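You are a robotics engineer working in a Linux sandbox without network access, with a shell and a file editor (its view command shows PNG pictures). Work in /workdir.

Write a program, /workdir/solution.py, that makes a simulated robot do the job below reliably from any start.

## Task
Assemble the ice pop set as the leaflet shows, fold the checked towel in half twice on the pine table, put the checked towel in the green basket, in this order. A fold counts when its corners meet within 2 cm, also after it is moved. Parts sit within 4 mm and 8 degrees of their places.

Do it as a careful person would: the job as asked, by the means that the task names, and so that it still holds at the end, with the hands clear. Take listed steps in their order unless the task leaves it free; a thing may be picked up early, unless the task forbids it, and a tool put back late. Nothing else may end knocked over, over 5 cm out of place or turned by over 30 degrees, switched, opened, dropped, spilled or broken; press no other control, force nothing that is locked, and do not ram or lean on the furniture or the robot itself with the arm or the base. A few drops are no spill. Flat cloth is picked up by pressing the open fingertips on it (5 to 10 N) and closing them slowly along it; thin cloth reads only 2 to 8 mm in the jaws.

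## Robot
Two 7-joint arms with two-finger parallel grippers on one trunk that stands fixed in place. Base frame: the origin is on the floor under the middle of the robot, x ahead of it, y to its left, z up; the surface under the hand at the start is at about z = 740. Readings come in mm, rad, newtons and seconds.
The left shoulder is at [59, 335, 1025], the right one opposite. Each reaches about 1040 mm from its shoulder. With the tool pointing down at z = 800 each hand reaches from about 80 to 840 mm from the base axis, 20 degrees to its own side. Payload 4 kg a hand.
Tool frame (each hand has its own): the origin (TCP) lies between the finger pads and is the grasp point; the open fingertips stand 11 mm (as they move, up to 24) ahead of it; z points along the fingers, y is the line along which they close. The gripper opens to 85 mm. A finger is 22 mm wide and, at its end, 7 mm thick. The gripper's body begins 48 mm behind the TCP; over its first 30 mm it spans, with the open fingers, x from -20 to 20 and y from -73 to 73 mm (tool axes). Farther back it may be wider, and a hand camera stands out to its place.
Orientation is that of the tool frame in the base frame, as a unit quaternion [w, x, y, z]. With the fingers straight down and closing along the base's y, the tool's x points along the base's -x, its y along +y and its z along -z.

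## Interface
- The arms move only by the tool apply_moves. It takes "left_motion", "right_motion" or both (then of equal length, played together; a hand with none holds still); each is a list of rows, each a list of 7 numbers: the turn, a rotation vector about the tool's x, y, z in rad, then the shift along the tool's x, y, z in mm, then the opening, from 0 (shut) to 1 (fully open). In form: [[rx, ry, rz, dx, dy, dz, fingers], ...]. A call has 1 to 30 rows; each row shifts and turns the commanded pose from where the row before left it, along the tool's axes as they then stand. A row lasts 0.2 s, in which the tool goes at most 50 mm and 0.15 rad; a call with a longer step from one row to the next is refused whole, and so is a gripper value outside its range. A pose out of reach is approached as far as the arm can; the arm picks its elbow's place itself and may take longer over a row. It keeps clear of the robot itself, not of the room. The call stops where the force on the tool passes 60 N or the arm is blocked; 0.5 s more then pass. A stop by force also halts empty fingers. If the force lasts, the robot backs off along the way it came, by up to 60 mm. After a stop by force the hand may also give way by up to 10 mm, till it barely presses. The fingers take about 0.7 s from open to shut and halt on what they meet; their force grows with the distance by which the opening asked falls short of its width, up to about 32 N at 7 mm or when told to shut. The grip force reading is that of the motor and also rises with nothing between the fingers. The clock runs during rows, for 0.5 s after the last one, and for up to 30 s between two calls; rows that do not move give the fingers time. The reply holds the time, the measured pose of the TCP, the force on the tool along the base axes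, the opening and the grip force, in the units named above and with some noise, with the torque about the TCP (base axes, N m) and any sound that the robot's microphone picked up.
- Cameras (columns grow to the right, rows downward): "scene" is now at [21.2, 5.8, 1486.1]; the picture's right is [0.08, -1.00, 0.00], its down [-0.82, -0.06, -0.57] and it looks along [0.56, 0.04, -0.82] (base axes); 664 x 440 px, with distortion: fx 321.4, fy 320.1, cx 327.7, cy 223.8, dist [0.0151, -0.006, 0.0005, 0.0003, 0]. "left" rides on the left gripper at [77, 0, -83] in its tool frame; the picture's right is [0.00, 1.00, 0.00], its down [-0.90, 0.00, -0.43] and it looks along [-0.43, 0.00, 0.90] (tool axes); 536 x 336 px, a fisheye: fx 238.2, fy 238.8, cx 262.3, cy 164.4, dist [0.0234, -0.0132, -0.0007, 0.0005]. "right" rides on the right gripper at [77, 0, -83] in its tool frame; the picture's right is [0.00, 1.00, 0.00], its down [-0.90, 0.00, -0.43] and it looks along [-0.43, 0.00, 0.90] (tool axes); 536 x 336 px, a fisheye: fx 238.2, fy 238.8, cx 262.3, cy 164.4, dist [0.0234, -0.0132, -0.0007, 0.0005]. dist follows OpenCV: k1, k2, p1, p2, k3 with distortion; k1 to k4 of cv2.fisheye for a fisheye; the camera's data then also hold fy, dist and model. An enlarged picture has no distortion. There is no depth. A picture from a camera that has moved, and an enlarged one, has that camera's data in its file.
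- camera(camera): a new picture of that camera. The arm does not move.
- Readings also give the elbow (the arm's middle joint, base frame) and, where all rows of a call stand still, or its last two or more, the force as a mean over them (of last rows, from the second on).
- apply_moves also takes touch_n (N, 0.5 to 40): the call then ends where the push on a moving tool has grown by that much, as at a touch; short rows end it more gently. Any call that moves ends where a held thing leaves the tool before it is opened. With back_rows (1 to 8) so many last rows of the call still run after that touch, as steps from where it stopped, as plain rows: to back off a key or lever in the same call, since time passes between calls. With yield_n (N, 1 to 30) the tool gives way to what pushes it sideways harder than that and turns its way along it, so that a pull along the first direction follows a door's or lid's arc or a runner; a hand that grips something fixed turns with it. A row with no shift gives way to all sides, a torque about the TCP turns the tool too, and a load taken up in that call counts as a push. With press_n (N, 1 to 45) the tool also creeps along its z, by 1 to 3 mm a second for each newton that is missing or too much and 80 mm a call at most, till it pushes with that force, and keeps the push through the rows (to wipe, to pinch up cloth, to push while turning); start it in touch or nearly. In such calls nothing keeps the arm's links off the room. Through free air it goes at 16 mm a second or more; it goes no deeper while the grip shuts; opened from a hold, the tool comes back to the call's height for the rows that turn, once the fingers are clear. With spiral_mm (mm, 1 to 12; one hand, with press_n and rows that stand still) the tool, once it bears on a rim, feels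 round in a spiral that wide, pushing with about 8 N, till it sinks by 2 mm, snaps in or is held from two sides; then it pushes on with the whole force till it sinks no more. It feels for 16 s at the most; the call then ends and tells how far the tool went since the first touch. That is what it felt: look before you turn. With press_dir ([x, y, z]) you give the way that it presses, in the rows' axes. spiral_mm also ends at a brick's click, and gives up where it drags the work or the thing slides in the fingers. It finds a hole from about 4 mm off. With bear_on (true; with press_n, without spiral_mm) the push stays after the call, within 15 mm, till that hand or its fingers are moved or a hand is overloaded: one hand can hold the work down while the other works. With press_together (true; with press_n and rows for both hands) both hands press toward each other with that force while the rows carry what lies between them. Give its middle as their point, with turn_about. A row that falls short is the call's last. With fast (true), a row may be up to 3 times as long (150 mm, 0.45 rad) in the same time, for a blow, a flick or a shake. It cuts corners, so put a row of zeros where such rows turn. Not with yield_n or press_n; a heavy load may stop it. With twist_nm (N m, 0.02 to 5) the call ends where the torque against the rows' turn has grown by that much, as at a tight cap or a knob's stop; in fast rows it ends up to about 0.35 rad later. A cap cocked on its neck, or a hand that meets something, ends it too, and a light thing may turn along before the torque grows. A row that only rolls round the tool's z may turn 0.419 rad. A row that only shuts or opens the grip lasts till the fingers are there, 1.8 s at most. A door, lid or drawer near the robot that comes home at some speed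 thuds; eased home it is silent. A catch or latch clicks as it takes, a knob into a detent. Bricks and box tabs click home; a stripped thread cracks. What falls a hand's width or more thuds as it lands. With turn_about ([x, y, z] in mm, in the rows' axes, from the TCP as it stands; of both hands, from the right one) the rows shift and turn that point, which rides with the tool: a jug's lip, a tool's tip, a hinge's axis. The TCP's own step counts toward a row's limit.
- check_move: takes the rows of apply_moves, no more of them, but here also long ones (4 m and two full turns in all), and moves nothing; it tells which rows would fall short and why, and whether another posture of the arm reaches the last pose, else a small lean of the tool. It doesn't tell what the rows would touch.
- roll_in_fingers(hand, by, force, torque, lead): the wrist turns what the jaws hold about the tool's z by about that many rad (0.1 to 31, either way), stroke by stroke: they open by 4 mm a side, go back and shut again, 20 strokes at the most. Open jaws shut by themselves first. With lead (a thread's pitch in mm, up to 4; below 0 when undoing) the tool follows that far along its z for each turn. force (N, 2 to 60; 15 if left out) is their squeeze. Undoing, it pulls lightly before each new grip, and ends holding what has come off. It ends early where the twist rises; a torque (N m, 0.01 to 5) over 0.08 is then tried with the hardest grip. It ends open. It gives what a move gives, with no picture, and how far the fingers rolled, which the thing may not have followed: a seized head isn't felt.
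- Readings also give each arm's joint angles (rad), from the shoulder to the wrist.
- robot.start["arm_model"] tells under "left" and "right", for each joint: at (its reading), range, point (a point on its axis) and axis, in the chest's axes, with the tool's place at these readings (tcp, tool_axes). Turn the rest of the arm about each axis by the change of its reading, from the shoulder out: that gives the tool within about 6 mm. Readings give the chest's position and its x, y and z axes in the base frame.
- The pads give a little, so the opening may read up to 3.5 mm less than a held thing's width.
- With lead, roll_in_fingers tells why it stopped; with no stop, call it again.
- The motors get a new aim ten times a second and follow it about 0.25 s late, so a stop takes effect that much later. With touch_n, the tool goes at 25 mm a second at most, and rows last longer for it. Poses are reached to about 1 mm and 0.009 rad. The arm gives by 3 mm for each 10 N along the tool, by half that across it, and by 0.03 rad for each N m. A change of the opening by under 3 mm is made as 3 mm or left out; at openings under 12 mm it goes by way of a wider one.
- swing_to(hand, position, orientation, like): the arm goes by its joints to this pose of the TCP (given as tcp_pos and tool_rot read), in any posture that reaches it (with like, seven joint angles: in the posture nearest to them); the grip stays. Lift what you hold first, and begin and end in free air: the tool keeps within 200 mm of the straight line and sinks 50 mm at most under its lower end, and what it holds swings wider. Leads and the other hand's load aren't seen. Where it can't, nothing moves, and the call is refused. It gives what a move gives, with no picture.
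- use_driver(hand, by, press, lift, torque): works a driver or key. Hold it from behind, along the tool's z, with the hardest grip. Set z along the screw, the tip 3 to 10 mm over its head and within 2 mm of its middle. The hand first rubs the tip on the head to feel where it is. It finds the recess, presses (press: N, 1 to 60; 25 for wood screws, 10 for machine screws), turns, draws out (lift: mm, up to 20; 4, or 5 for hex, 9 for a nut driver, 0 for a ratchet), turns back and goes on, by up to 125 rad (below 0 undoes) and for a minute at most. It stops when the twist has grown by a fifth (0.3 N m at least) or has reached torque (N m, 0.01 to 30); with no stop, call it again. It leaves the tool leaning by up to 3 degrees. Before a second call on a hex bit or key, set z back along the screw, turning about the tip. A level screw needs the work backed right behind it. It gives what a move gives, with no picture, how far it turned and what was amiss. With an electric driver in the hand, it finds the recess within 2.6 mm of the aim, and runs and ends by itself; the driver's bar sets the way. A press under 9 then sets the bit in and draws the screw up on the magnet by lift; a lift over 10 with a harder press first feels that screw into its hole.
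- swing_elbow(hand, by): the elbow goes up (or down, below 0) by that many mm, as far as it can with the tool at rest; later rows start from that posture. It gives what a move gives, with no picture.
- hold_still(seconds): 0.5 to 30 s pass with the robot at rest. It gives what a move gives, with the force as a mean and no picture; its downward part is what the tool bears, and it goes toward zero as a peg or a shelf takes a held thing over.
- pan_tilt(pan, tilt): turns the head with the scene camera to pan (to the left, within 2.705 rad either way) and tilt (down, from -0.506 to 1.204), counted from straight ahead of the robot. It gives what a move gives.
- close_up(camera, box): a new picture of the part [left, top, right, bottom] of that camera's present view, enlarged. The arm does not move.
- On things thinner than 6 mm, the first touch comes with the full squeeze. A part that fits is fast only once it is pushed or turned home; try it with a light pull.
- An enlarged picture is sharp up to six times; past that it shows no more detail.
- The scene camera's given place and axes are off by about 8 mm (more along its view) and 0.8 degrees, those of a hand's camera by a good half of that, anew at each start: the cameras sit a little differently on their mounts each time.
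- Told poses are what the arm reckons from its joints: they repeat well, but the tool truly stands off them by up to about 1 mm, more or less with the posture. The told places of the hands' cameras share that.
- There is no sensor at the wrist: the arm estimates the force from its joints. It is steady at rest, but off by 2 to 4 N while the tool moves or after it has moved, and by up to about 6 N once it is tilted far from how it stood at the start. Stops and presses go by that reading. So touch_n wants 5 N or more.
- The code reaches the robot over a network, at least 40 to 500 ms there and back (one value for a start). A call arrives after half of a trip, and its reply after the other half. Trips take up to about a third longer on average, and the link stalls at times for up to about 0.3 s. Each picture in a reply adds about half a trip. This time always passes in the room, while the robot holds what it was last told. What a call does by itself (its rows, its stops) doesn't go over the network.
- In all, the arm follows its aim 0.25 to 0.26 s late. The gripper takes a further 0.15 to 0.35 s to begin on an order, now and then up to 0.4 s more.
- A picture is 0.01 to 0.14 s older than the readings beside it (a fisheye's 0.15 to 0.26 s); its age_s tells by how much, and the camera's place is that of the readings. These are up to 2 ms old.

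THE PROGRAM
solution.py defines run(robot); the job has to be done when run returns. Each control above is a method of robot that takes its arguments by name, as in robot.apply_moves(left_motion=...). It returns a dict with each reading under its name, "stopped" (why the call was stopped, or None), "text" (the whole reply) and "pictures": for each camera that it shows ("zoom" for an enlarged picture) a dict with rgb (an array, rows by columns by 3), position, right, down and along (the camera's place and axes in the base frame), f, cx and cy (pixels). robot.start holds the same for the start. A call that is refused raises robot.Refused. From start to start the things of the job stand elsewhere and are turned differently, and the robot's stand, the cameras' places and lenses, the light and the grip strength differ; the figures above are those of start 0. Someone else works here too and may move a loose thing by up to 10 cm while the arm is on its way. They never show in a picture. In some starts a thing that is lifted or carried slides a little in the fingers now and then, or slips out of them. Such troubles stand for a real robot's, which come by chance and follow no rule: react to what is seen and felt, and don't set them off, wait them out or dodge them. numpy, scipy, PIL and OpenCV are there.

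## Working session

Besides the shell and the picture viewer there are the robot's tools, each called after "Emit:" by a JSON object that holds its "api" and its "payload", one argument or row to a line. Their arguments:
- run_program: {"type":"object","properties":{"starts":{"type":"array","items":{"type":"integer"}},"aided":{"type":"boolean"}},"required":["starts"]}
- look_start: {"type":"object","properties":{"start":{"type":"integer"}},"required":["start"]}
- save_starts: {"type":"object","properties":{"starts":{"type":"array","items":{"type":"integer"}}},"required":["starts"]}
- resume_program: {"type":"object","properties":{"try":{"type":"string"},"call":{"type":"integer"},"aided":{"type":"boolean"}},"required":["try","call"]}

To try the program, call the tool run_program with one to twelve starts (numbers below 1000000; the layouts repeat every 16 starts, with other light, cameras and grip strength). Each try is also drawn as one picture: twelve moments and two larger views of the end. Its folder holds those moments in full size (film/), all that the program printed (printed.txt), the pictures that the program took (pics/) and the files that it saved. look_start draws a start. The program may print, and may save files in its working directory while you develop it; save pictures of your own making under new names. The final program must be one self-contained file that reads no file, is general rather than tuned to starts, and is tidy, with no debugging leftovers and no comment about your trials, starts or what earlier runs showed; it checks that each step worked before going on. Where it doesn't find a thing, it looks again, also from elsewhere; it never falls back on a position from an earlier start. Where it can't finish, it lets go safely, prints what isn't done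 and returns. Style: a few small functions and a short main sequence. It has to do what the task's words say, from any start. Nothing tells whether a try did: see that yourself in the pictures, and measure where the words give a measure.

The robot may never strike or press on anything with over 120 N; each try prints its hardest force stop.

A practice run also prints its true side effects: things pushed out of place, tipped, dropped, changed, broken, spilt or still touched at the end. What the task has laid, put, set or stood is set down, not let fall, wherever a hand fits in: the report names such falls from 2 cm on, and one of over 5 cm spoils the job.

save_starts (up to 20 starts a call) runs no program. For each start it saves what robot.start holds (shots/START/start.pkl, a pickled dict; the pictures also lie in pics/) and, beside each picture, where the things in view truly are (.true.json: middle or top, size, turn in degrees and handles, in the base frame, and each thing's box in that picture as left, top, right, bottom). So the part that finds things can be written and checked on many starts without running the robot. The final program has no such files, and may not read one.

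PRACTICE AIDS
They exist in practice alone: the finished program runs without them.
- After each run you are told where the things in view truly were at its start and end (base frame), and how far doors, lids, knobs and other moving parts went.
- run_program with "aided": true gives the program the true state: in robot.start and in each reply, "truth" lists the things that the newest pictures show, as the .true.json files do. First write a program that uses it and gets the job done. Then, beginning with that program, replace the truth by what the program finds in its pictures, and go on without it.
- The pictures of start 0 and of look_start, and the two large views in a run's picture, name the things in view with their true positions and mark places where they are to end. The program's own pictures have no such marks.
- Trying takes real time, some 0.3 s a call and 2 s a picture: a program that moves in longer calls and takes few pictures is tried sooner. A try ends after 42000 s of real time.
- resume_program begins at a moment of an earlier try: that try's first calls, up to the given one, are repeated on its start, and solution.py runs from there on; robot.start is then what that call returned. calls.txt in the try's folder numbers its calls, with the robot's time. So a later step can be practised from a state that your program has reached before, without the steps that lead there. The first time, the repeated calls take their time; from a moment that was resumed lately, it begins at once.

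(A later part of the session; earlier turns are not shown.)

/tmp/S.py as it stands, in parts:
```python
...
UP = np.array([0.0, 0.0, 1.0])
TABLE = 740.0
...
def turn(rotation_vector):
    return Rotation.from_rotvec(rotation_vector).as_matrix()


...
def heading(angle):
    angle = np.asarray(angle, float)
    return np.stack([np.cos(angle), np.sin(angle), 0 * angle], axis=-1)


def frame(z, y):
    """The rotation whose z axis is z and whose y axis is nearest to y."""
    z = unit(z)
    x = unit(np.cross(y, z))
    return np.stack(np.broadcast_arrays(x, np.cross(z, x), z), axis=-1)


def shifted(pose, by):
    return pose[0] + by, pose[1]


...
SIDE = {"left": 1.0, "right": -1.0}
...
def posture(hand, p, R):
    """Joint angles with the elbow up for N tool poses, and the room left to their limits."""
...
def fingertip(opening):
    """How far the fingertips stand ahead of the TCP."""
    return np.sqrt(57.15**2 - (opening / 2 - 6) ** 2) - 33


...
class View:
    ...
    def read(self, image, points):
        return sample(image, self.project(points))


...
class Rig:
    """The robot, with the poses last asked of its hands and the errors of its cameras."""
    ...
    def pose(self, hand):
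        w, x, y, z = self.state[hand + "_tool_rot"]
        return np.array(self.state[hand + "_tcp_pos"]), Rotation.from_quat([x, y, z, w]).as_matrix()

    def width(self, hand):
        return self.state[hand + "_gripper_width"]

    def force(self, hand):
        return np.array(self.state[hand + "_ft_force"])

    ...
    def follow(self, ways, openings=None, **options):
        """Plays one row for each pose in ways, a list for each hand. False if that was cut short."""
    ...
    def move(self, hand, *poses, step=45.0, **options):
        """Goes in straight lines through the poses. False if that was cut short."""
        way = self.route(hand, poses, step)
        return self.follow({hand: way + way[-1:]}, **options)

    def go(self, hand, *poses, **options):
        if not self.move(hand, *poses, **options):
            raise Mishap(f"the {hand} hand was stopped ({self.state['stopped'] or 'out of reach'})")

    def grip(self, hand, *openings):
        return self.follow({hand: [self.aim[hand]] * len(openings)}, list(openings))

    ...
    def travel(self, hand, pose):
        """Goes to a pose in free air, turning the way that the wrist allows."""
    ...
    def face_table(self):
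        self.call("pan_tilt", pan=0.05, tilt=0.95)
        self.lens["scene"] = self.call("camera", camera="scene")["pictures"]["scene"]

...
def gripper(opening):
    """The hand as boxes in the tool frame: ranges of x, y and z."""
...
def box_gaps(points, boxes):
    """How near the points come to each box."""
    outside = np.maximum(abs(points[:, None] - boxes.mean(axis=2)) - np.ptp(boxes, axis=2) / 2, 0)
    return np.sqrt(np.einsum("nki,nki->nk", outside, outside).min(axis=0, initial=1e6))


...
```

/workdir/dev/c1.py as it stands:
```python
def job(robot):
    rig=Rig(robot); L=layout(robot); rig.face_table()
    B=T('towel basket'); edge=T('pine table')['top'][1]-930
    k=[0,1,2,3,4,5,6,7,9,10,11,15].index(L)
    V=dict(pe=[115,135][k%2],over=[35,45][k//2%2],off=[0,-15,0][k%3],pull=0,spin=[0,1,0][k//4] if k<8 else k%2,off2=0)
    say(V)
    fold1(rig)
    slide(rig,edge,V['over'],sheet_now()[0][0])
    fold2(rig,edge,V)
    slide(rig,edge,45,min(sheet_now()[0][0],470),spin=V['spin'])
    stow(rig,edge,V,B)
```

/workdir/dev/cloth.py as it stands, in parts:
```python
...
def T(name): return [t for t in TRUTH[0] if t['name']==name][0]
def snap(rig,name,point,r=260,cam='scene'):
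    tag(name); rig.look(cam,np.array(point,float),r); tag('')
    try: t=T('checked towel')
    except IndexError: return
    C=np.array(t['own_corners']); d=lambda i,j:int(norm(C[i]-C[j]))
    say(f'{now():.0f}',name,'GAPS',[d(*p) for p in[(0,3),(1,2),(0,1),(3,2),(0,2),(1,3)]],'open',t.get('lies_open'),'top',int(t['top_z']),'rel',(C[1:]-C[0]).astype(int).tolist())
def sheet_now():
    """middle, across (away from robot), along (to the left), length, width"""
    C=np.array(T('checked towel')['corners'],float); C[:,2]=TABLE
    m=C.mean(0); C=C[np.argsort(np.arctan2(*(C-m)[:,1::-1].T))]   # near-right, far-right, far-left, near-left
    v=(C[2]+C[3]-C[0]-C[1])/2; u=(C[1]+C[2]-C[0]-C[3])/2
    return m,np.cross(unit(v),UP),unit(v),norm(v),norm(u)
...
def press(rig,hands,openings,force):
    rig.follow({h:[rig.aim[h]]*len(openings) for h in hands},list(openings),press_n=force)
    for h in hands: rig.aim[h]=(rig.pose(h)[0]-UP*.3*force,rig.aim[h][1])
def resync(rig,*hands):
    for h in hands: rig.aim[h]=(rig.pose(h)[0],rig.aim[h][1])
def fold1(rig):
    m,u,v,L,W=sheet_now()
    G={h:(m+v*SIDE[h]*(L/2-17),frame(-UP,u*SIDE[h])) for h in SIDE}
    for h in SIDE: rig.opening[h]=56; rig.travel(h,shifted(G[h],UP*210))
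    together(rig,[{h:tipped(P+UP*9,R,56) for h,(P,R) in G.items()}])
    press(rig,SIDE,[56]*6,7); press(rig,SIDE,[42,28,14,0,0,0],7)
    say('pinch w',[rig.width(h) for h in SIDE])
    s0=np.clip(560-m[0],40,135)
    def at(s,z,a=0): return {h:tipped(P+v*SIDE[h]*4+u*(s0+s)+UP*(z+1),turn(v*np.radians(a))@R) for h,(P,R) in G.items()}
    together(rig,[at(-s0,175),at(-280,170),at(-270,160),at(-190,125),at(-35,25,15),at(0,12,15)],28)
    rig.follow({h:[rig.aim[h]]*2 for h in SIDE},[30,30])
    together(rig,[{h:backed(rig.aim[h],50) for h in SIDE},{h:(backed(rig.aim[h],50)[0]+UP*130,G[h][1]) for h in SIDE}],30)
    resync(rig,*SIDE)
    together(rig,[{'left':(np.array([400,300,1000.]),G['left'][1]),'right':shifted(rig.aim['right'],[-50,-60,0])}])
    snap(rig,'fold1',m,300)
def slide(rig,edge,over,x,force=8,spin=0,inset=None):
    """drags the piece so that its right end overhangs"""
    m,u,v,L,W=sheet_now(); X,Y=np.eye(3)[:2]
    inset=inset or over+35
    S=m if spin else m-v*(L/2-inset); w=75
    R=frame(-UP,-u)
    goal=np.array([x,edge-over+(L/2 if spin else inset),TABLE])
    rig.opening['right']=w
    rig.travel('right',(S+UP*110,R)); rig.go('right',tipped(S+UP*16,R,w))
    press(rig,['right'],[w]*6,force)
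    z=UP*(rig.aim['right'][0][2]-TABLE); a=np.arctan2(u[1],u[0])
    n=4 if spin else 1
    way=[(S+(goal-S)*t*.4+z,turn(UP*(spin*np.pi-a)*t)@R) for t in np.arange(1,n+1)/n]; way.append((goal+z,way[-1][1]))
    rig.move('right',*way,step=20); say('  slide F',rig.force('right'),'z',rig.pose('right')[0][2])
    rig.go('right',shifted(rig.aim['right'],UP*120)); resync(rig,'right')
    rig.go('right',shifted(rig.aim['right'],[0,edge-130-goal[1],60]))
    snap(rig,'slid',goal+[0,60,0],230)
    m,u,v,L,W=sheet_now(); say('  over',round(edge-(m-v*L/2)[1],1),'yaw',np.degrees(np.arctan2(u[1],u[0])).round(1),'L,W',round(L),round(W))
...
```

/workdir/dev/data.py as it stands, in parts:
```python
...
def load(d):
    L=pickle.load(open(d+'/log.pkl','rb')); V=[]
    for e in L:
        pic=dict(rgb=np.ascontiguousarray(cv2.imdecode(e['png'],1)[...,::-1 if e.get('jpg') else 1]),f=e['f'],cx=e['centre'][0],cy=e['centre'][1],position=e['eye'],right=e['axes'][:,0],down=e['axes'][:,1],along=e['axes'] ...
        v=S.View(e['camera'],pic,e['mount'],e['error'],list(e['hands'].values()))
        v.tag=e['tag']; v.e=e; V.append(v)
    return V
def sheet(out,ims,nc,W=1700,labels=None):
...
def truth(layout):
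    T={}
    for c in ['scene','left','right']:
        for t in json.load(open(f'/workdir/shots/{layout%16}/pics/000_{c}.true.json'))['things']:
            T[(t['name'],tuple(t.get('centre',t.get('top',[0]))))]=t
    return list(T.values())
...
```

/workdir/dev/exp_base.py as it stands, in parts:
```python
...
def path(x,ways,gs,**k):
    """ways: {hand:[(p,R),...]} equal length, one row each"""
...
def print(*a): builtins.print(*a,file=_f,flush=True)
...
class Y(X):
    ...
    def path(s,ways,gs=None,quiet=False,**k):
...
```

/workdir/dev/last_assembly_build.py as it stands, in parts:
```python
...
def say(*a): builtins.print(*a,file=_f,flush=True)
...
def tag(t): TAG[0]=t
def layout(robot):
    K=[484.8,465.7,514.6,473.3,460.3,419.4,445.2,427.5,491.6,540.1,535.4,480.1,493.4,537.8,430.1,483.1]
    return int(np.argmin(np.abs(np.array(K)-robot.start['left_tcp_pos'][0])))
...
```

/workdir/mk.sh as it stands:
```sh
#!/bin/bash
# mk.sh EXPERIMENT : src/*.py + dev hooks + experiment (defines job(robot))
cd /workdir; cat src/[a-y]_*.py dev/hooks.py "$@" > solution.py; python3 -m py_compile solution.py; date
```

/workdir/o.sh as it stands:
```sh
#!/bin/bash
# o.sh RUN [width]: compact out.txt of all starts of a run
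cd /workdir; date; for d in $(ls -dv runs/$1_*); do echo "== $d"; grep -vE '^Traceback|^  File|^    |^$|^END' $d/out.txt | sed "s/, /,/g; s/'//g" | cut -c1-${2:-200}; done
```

```bash
cd /workdir && cat > dev/tags.py <<'E'
"""tags.py OUT NCOL run:tag[:k] ... ; run like 013_start4 ; tag may be comma list"""
import sys; sys.path.insert(0,'/workdir/dev')
from data import *
ims=[];lab=[]
for a in sys.argv[3:]:
    runs,tags=a.split(':')
    n,starts=runs.split('_')
    for s in starts.split(','):
        L=pickle.load(open(f'/workdir/runs/{n}_start{s}/log.pkl','rb'))
        for t in tags.split(','):
            t,_,k=t.partition('#')
            es=[e for e in L if e['tag']==t]
            for e in (es[int(k):][:1] if k else es):
                ims.append(cv2.imdecode(e['png'],1)[...,::-1]); lab.append(f'{s} {t}')
sheet(sys.argv[1],ims,int(sys.argv[2]),labels=lab)
E
python3 dev/tags.py m.png 5 013_4,6,2:slid#0,top2,down2,fold2,slid#1 013_4:hang,in,end 013_2:hang 013_9:top2
```

```text
(no output)
```

View /workdir/pics/m.png

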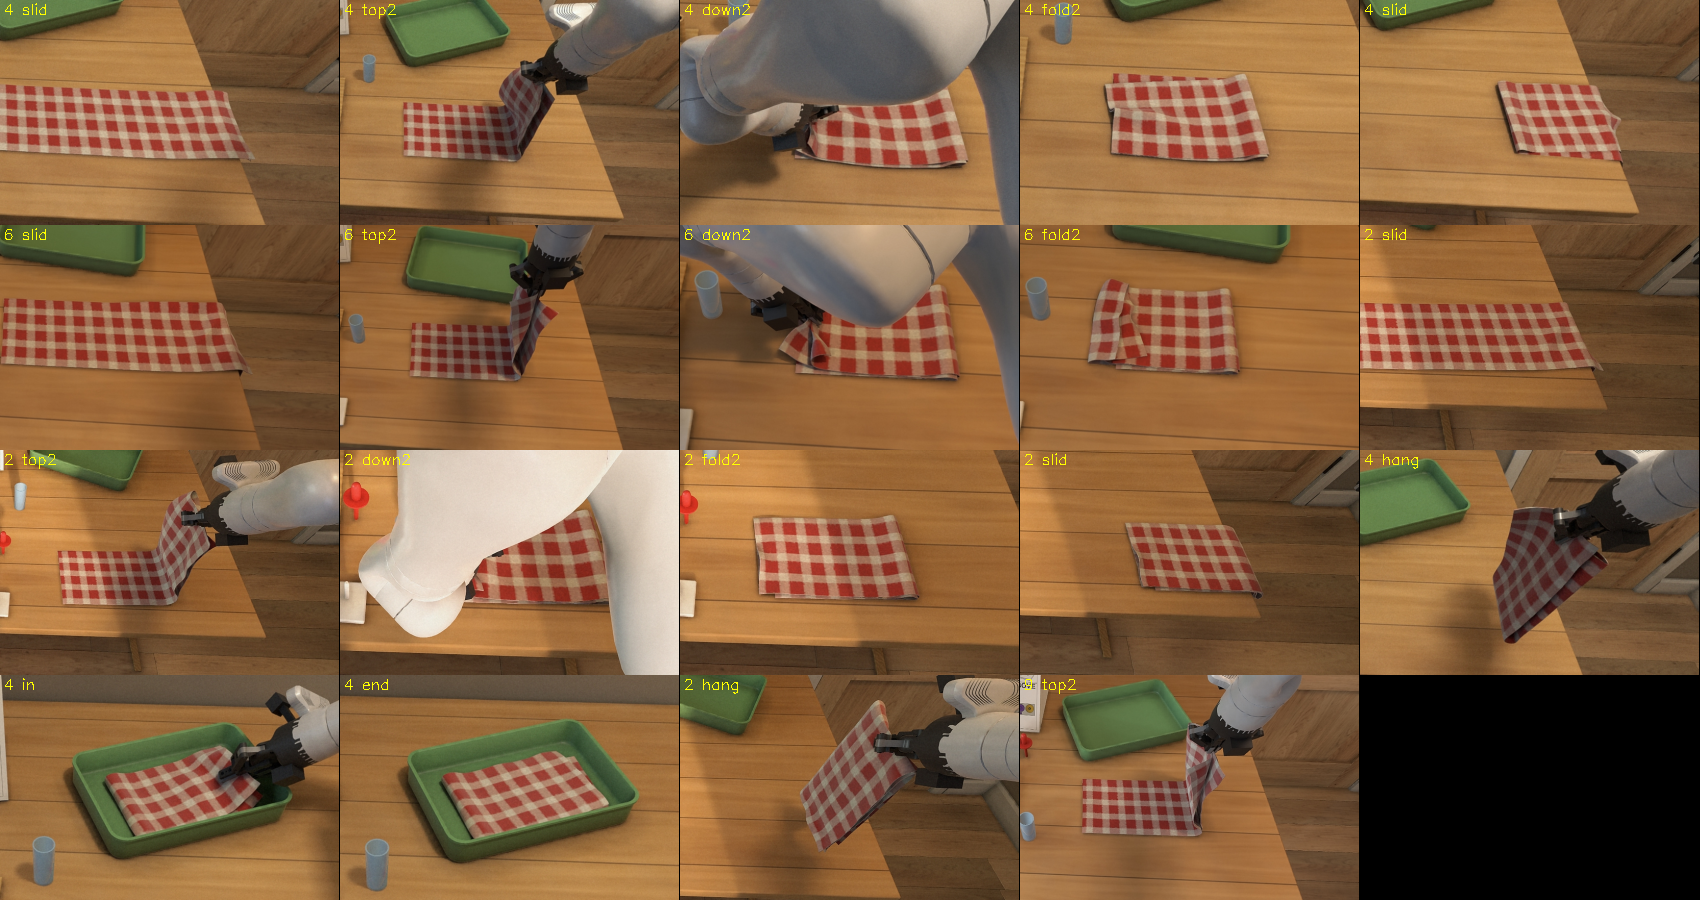

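```bash
cd /workdir
python3 -c "
import json
for L in (3,6):
  for c in ('scene','left','right'):
    for t in json.load(open(f'shots/{L}/pics/000_{c}.true.json'))['things']:
        if 'basket' in t['name']: print(t)
"
cat > /tmp/r.py <<'E'
import sys; sys.path.insert(0,'dev')
from data import *
from S import *
def edge_frame(u,slant,pitch):
    v=np.cross(UP,u)
    return turn(-u*np.radians(pitch))@frame(v*np.cos(np.radians(slant))+u*np.sin(np.radians(slant)),-UP)
def tipped(tip,R,w=0): return tip-R[:,2]*fingertip(w),R
for L in range(16):
    B=[t for t in truth(L) if t['name']=='towel basket'][0]
    b=np.array(B['top']); b[2]=TABLE; a=np.radians(B['yaw']); left=heading(a)*np.sign(np.sin(a)); far=np.cross(left,UP)
    rim=np.array([b+left*s+far*f+UP*z for z in (20,35,50) for s in np.linspace(-157,157,60) for f in (-107,107)]+[b+left*s+far*f+UP*z for z in (20,35,50) for s in (-157,157) for f in np.linspace(-107,107,40)])
    def wp(s,z,pitch,t): return tipped(b+left*s+UP*z,edge_frame(far,t,pitch))
    way=[(175,300,45),(175,240,45),(100,200,50),(-60,70,55),(-95,28,60)]
    ts=[next((t for t in range(0,70,5) if posture('right',*wp(*k,t))[1][0]>.1),70) for k in way]
    t=max(ts)
    def gap(p): return box_gaps((rim-p[0])@p[1],gripper(16)).min()
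    print(L,b[:2],B['yaw'],ts,[round(gap(wp(*k,t))) for k in [(-95,28,60),(-95,22,70),(-95,18,80),(-85,28,60),(-95,40,50),(-105,22,80)]])
E
python3 /tmp/r.py
```

```text
{'name': 'towel basket', 'top': [719.0, -198.0, 744.0], 'size': [314.0, 214.0], 'yaw': -92.0}
{'name': 'green basket', 'centre': [719.0, -198.0, 765.0], 'size': [320.0, 220.0, 50.0], 'yaw': -92.0, 'tilt': 0, 'foot_top_z': [740.0, 790.0], 'box': [293, 98, 420, 175]}
{'name': 'towel basket', 'top': [719.0, -198.0, 744.0], 'size': [314.0, 214.0], 'yaw': -92.0}
{'name': 'green basket', 'centre': [719.0, -198.0, 765.0], 'size': [320.0, 220.0, 50.0], 'yaw': -92.0, 'tilt': 0, 'foot_top_z': [740.0, 790.0], 'box': [23, 169, 137, 263]}
{'name': 'towel basket', 'top': [719.0, -198.0, 744.0], 'size': [314.0, 214.0], 'yaw': -92.0}
{'name': 'green basket', 'centre': [719.0, -198.0, 765.0], 'size': [320.0, 220.0, 50.0], 'yaw': -92.0, 'tilt': 0, 'foot_top_z': [740.0, 790.0], 'box': [133, 153, 330, 267]}
{'name': 'towel basket', 'top': [767.0, -122.0, 744.0], 'size': [314.0, 214.0], 'yaw': -98.0}
{'name': 'green basket', 'centre': [767.0, -122.0, 765.0], 'size': [320.0, 220.0, 50.0], 'yaw': -98.0, 'tilt': 0, 'foot_top_z': [740.0, 790.0], 'box': [307, 125, 411, 188]}
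{'name': 'towel basket', 'top': [767.0, -122.0, 744.0], 'size': [314.0, 214.0], 'yaw': -98.0}
{'name': 'green basket', 'centre': [767.0, -122.0, 765.0], 'size': [320.0, 220.0, 50.0], 'yaw': -98.0, 'tilt': 0, 'foot_top_z': [740.0, 790.0], 'box': [39, 191, 150, 278]}
{'name': 'towel basket', 'top': [767.0, -122.0, 744.0], 'size': [314.0, 214.0], 'yaw': -98.0}
{'name': 'green basket', 'centre': [767.0, -122.0, 765.0], 'size': [320.0, 220.0, 50.0], 'yaw': -98.0, 'tilt': 0, 'foot_top_z': [740.0, 790.0], 'box': [150, 174, 340, 288]}
0 [848.  31.] -93.0 [40, 35, 25, 15, 15] [0, 0, 4, 0, 0, 7]
1 [ 812. -161.] -98.0 [15, 10, 10, 5, 0] [3, 9, 16, 12, 2, 7]
2 [ 948. -230.] -115.0 [55, 45, 30, 15, 15] [0, 0, 0, 0, 0, 0]
3 [ 719. -198.] -92.0 [0, 0, 0, 0, 0] [3, 9, 16, 12, 2, 7]
4 [ 849. -189.] -69.0 [25, 25, 25, 35, 35] [3, 5, 10, 0, 2, 7]
5 [ 766. -121.] -94.0 [10, 5, 5, 0, 0] [3, 9, 16, 12, 2, 7]
6 [ 767. -122.] -98.0 [10, 5, 0, 0, 0] [3, 9, 16, 12, 2, 7]
7 [817. -65.] -107.0 [25, 20, 10, 0, 0] [3, 9, 16, 7, 2, 7]
8 [809. -70.] -84.0 [20, 15, 15, 10, 10] [3, 9, 16, 11, 2, 7]
9 [ 768. -128.] -71.0 [15, 10, 10, 15, 15] [3, 9, 16, 12, 2, 7]
10 [ 804. -199.] -85.0 [15, 10, 10, 10, 10] [3, 9, 16, 12, 2, 7]
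11 [ 709. -132.] -81.0 [0, 0, 0, 0, 0] [3, 9, 16, 12, 2, 7]
12 [847. -77.] -114.0 [35, 25, 15, 0, 0] [3, 5, 10, 0, 2, 7]
13 [ 801. -102.] -80.0 [20, 15, 15, 15, 15] [3, 9, 16, 11, 2, 7]
14 [779. -96.] -94.0 [15, 10, 5, 0, 0] [3, 9, 16, 12, 2, 7]
15 [ 930. -151.] -67.0 [40, 35, 40, 50, 55] [0, 0, 0, 0, 0, 0]
```

```bash
cd /workdir && python3 - <<'E'
s=open('dev/cloth.py').read()
a=s.index('def slide(')
s=s[:a]+'''def slide(rig,edge,over,x,force=9):
    """drags the piece so that its right end overhangs"""
    m,u,v,L,W=sheet_now()
    inset=over+35; S=m-v*(L/2-inset); w=75
    R=frame(-UP,-u); goal=np.array([x,edge-over+inset,TABLE])
    rig.opening['right']=w
    rig.travel('right',(S+UP*110,R)); rig.go('right',tipped(S+UP*11,R,w))
    press(rig,['right'],[w]*6,force)
    z=UP*(rig.aim['right'][0][2]-TABLE); z0=rig.pose('right')[0][2]
    rig.move('right',(goal+z,frame(-UP,[-1,0,0])),step=20,press_n=force); say('  slide F',rig.force('right'),'z',z0,rig.pose('right')[0][2])
    resync(rig,'right'); up=shifted(rig.aim['right'],UP*120)
    rig.move('right',up) or rig.go('right',up); resync(rig,'right')
    rig.go('right',shifted(rig.aim['right'],[0,edge-130-goal[1],60]))
    snap(rig,'slid',goal+[0,60,0],230)
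    m,u,v,L1,W=sheet_now(); say('  over',round(edge-(m+v*(L1/2-L))[1],1),'yaw',np.degrees(np.arctan2(u[1],u[0])).round(1),'L,W',round(L),round(L1),round(W))
    return m+v*(L1-L)/2,u,v,L,W
def edge_frame(u,slant,pitch):
    v=np.cross(UP,u)
    return turn(-u*np.radians(pitch))@frame(v*np.cos(np.radians(slant))+u*np.sin(np.radians(slant)),-UP)
def take_edge(rig,piece,edge,offset,slant=0,thick=3):
    m,u,v,L,W=piece
    def tip_at(t):
        P=m+u*offset; y=edge-4-11*abs(np.sin(np.radians(t)-np.arctan2(u[1],u[0])))
        P=P+v*(y-P[1])/v[1]; return P+UP*thick
    t=next(t for t in range(slant,60,5) if min(posture('right',*tipped(tip_at(t)-v*d,edge_frame(u,t,0)))[1][0] for d in (0,45))>.02)
    R=edge_frame(u,t,0); tip=tip_at(t)
    rig.opening['right']=85
    rig.travel('right',tipped(tip-v*55+UP*170,edge_frame(u,t,40)))
    rig.go('right',tipped(tip-v*45+UP*60,R),tipped(tip-v*45-UP*12,R),tipped(tip-UP*12,R),step=35)
    ws=[60,35,14,0,0]
    rig.follow({'right':[tipped(tip-UP*12*w/85,R) for w in ws]},ws)
    snap(rig,'flat',tip,70,'right')
    flap=L/2-(m-tip)@v
    say('  flat w',rig.width('right'),'slant',t,'flap',round(flap,1),'F',rig.force('right'),'err',rig.pose('right')[0]-rig.aim['right'][0])
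    return tip,t,flap
def fold2(rig,piece,edge,V):
    m,u,v,L,W=piece
    tip,t,flap=take_edge(rig,piece,edge,V['off'])
    r=L/2-flap; C=tip+v*r; C[2]=TABLE
    def at(s,z,pitch): return tipped(C+v*s+UP*z,edge_frame(u,t,pitch))
    pe=V['pe']; ze=15+(pe-100)*.25
    rig.go('right',at(-r+5,35,15),at(-.65*r,.6*r,60),at(0,.97*r,95),step=30)
    snap(rig,'top2',C+UP*80,260)
    rig.go('right',at(.5*r,.8*r,pe),at(.83*r,.45*r,pe),at(r+V['pull'],ze,pe),step=25)
    snap(rig,'down2',C+v*r,90,'right')
    rig.grip('right',14,14)
    p,R=rig.aim['right']
    rig.go('right',(p+v*25+UP*6,R),(p+v*35+UP*60,R),step=12)
    rig.go('right',(p+UP*170,R))
    rig.travel('right',(np.array([450,edge-50,1000.]),edge_frame(u,t,90)))
    snap(rig,'fold2',C+v*r*.5,190)
def stow(rig,piece,edge,V,B):
    b=np.array(B['top']); b[2]=TABLE; a=np.radians(B['yaw']); left=heading(a)*np.sign(np.sin(a)); far=np.cross(left,UP)
    rim=np.array([b+left*s+far*f+UP*z for z in (20,35,50) for s in np.linspace(-157,157,60) for f in (-107,107)]+[b+left*s+far*f+UP*z for z in (20,35,50) for s in (-157,157) for f in np.linspace(-107,107,40)])
    def wp(s,z,pitch,t): return tipped(b+far*5+left*s+UP*z,edge_frame(far,t,pitch))
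    def choose(s,z,pitch,t0):
        c=sorted((abs(t-t0)+.3*abs(p-pitch)+1.5*dz,dz,p,t) for t in range(0,65,5) for p in range(45,101,5) for dz in (0,5,10,15))
        for _,dz,p,t in c:
            P=wp(s,z+dz,p,t)
            if posture('right',*P)[1][0]>.1 and box_gaps((rim-P[0])@P[1],gripper(16)).min()>5: return s,z+dz,p,t
    t_end=choose(-92,20,75,0)[3]; t_start=choose(175,240,55,0)[3]
    tip,t,flap=take_edge(rig,piece,edge,0,max(t_end,t_start-20),6)
    m,u,v,L,W=piece; r=L-flap
    way={0:[(180,r+80,55),(180,r+22,55),(90,r-5,55),(-55,80,60),(-92,20,75)],
         1:[(140,r+80,70),(140,r+10,70),(60,r-25,65),(-55,90,60),(-92,20,75)]}[V['path']]
    W=[choose(*k,t) for k in way]; say('  way',np.array(W).astype(int).tolist())
    def at(s,z,pitch): return tipped(tip+v*s+UP*z,edge_frame(u,t,pitch))
    rig.go('right',at(5,35,15),at(.4*r,.6*r,50),at(r*.8,r+80,70),step=30)
    snap(rig,'hang',tip+v*r*.8+UP*200,200)
    W=[wp(*k) for k in W]
    rig.go('right',W[0],step=30)
    rig.go('right',*W[1:],step=20)
    snap(rig,'in',b,200)
    rig.grip('right',16,16)
    p,R=rig.aim['right']
    rig.go('right',(p-left*12+UP*15,R),(p-left*25+UP*45,R),step=10)
    rig.go('right',(p+UP*150,R),(np.array([550,-500,1000.]),R))
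    snap(rig,'end',b,190)
'''
s=s.replace("for h in SIDE: rig.opening[h]=56;","for h in ('right','left'): rig.opening[h]=56;")
s=s.replace("np.array([400,300,1000.])","np.array([380,560,1080.])")
open('dev/cloth.py','w').write(s)
E
cat > dev/c1.py <<'E'
def job(robot):
    rig=Rig(robot); L=layout(robot); rig.face_table()
    B=T('towel basket'); edge=T('pine table')['top'][1]-930
    k=[0,1,2,3,4,5,6,7,9,10,11,15].index(L)
    V=dict(pe=[105,120][k%2],over=[35,42][k//2%2],off=[-28,-42][k//4%2 if k<8 else k//2%2],pull=0,path=int(k%3==1))
    say(V)
    fold1(rig)
    piece=slide(rig,edge,V['over'],sheet_now()[0][0])
    fold2(rig,piece,edge,V)
    piece=slide(rig,edge,V['over'],min(sheet_now()[0][0],470))
    stow(rig,piece,edge,V,B)
E
./mk.sh dev/cloth.py dev/c1.py
```

```text
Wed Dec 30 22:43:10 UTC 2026
```

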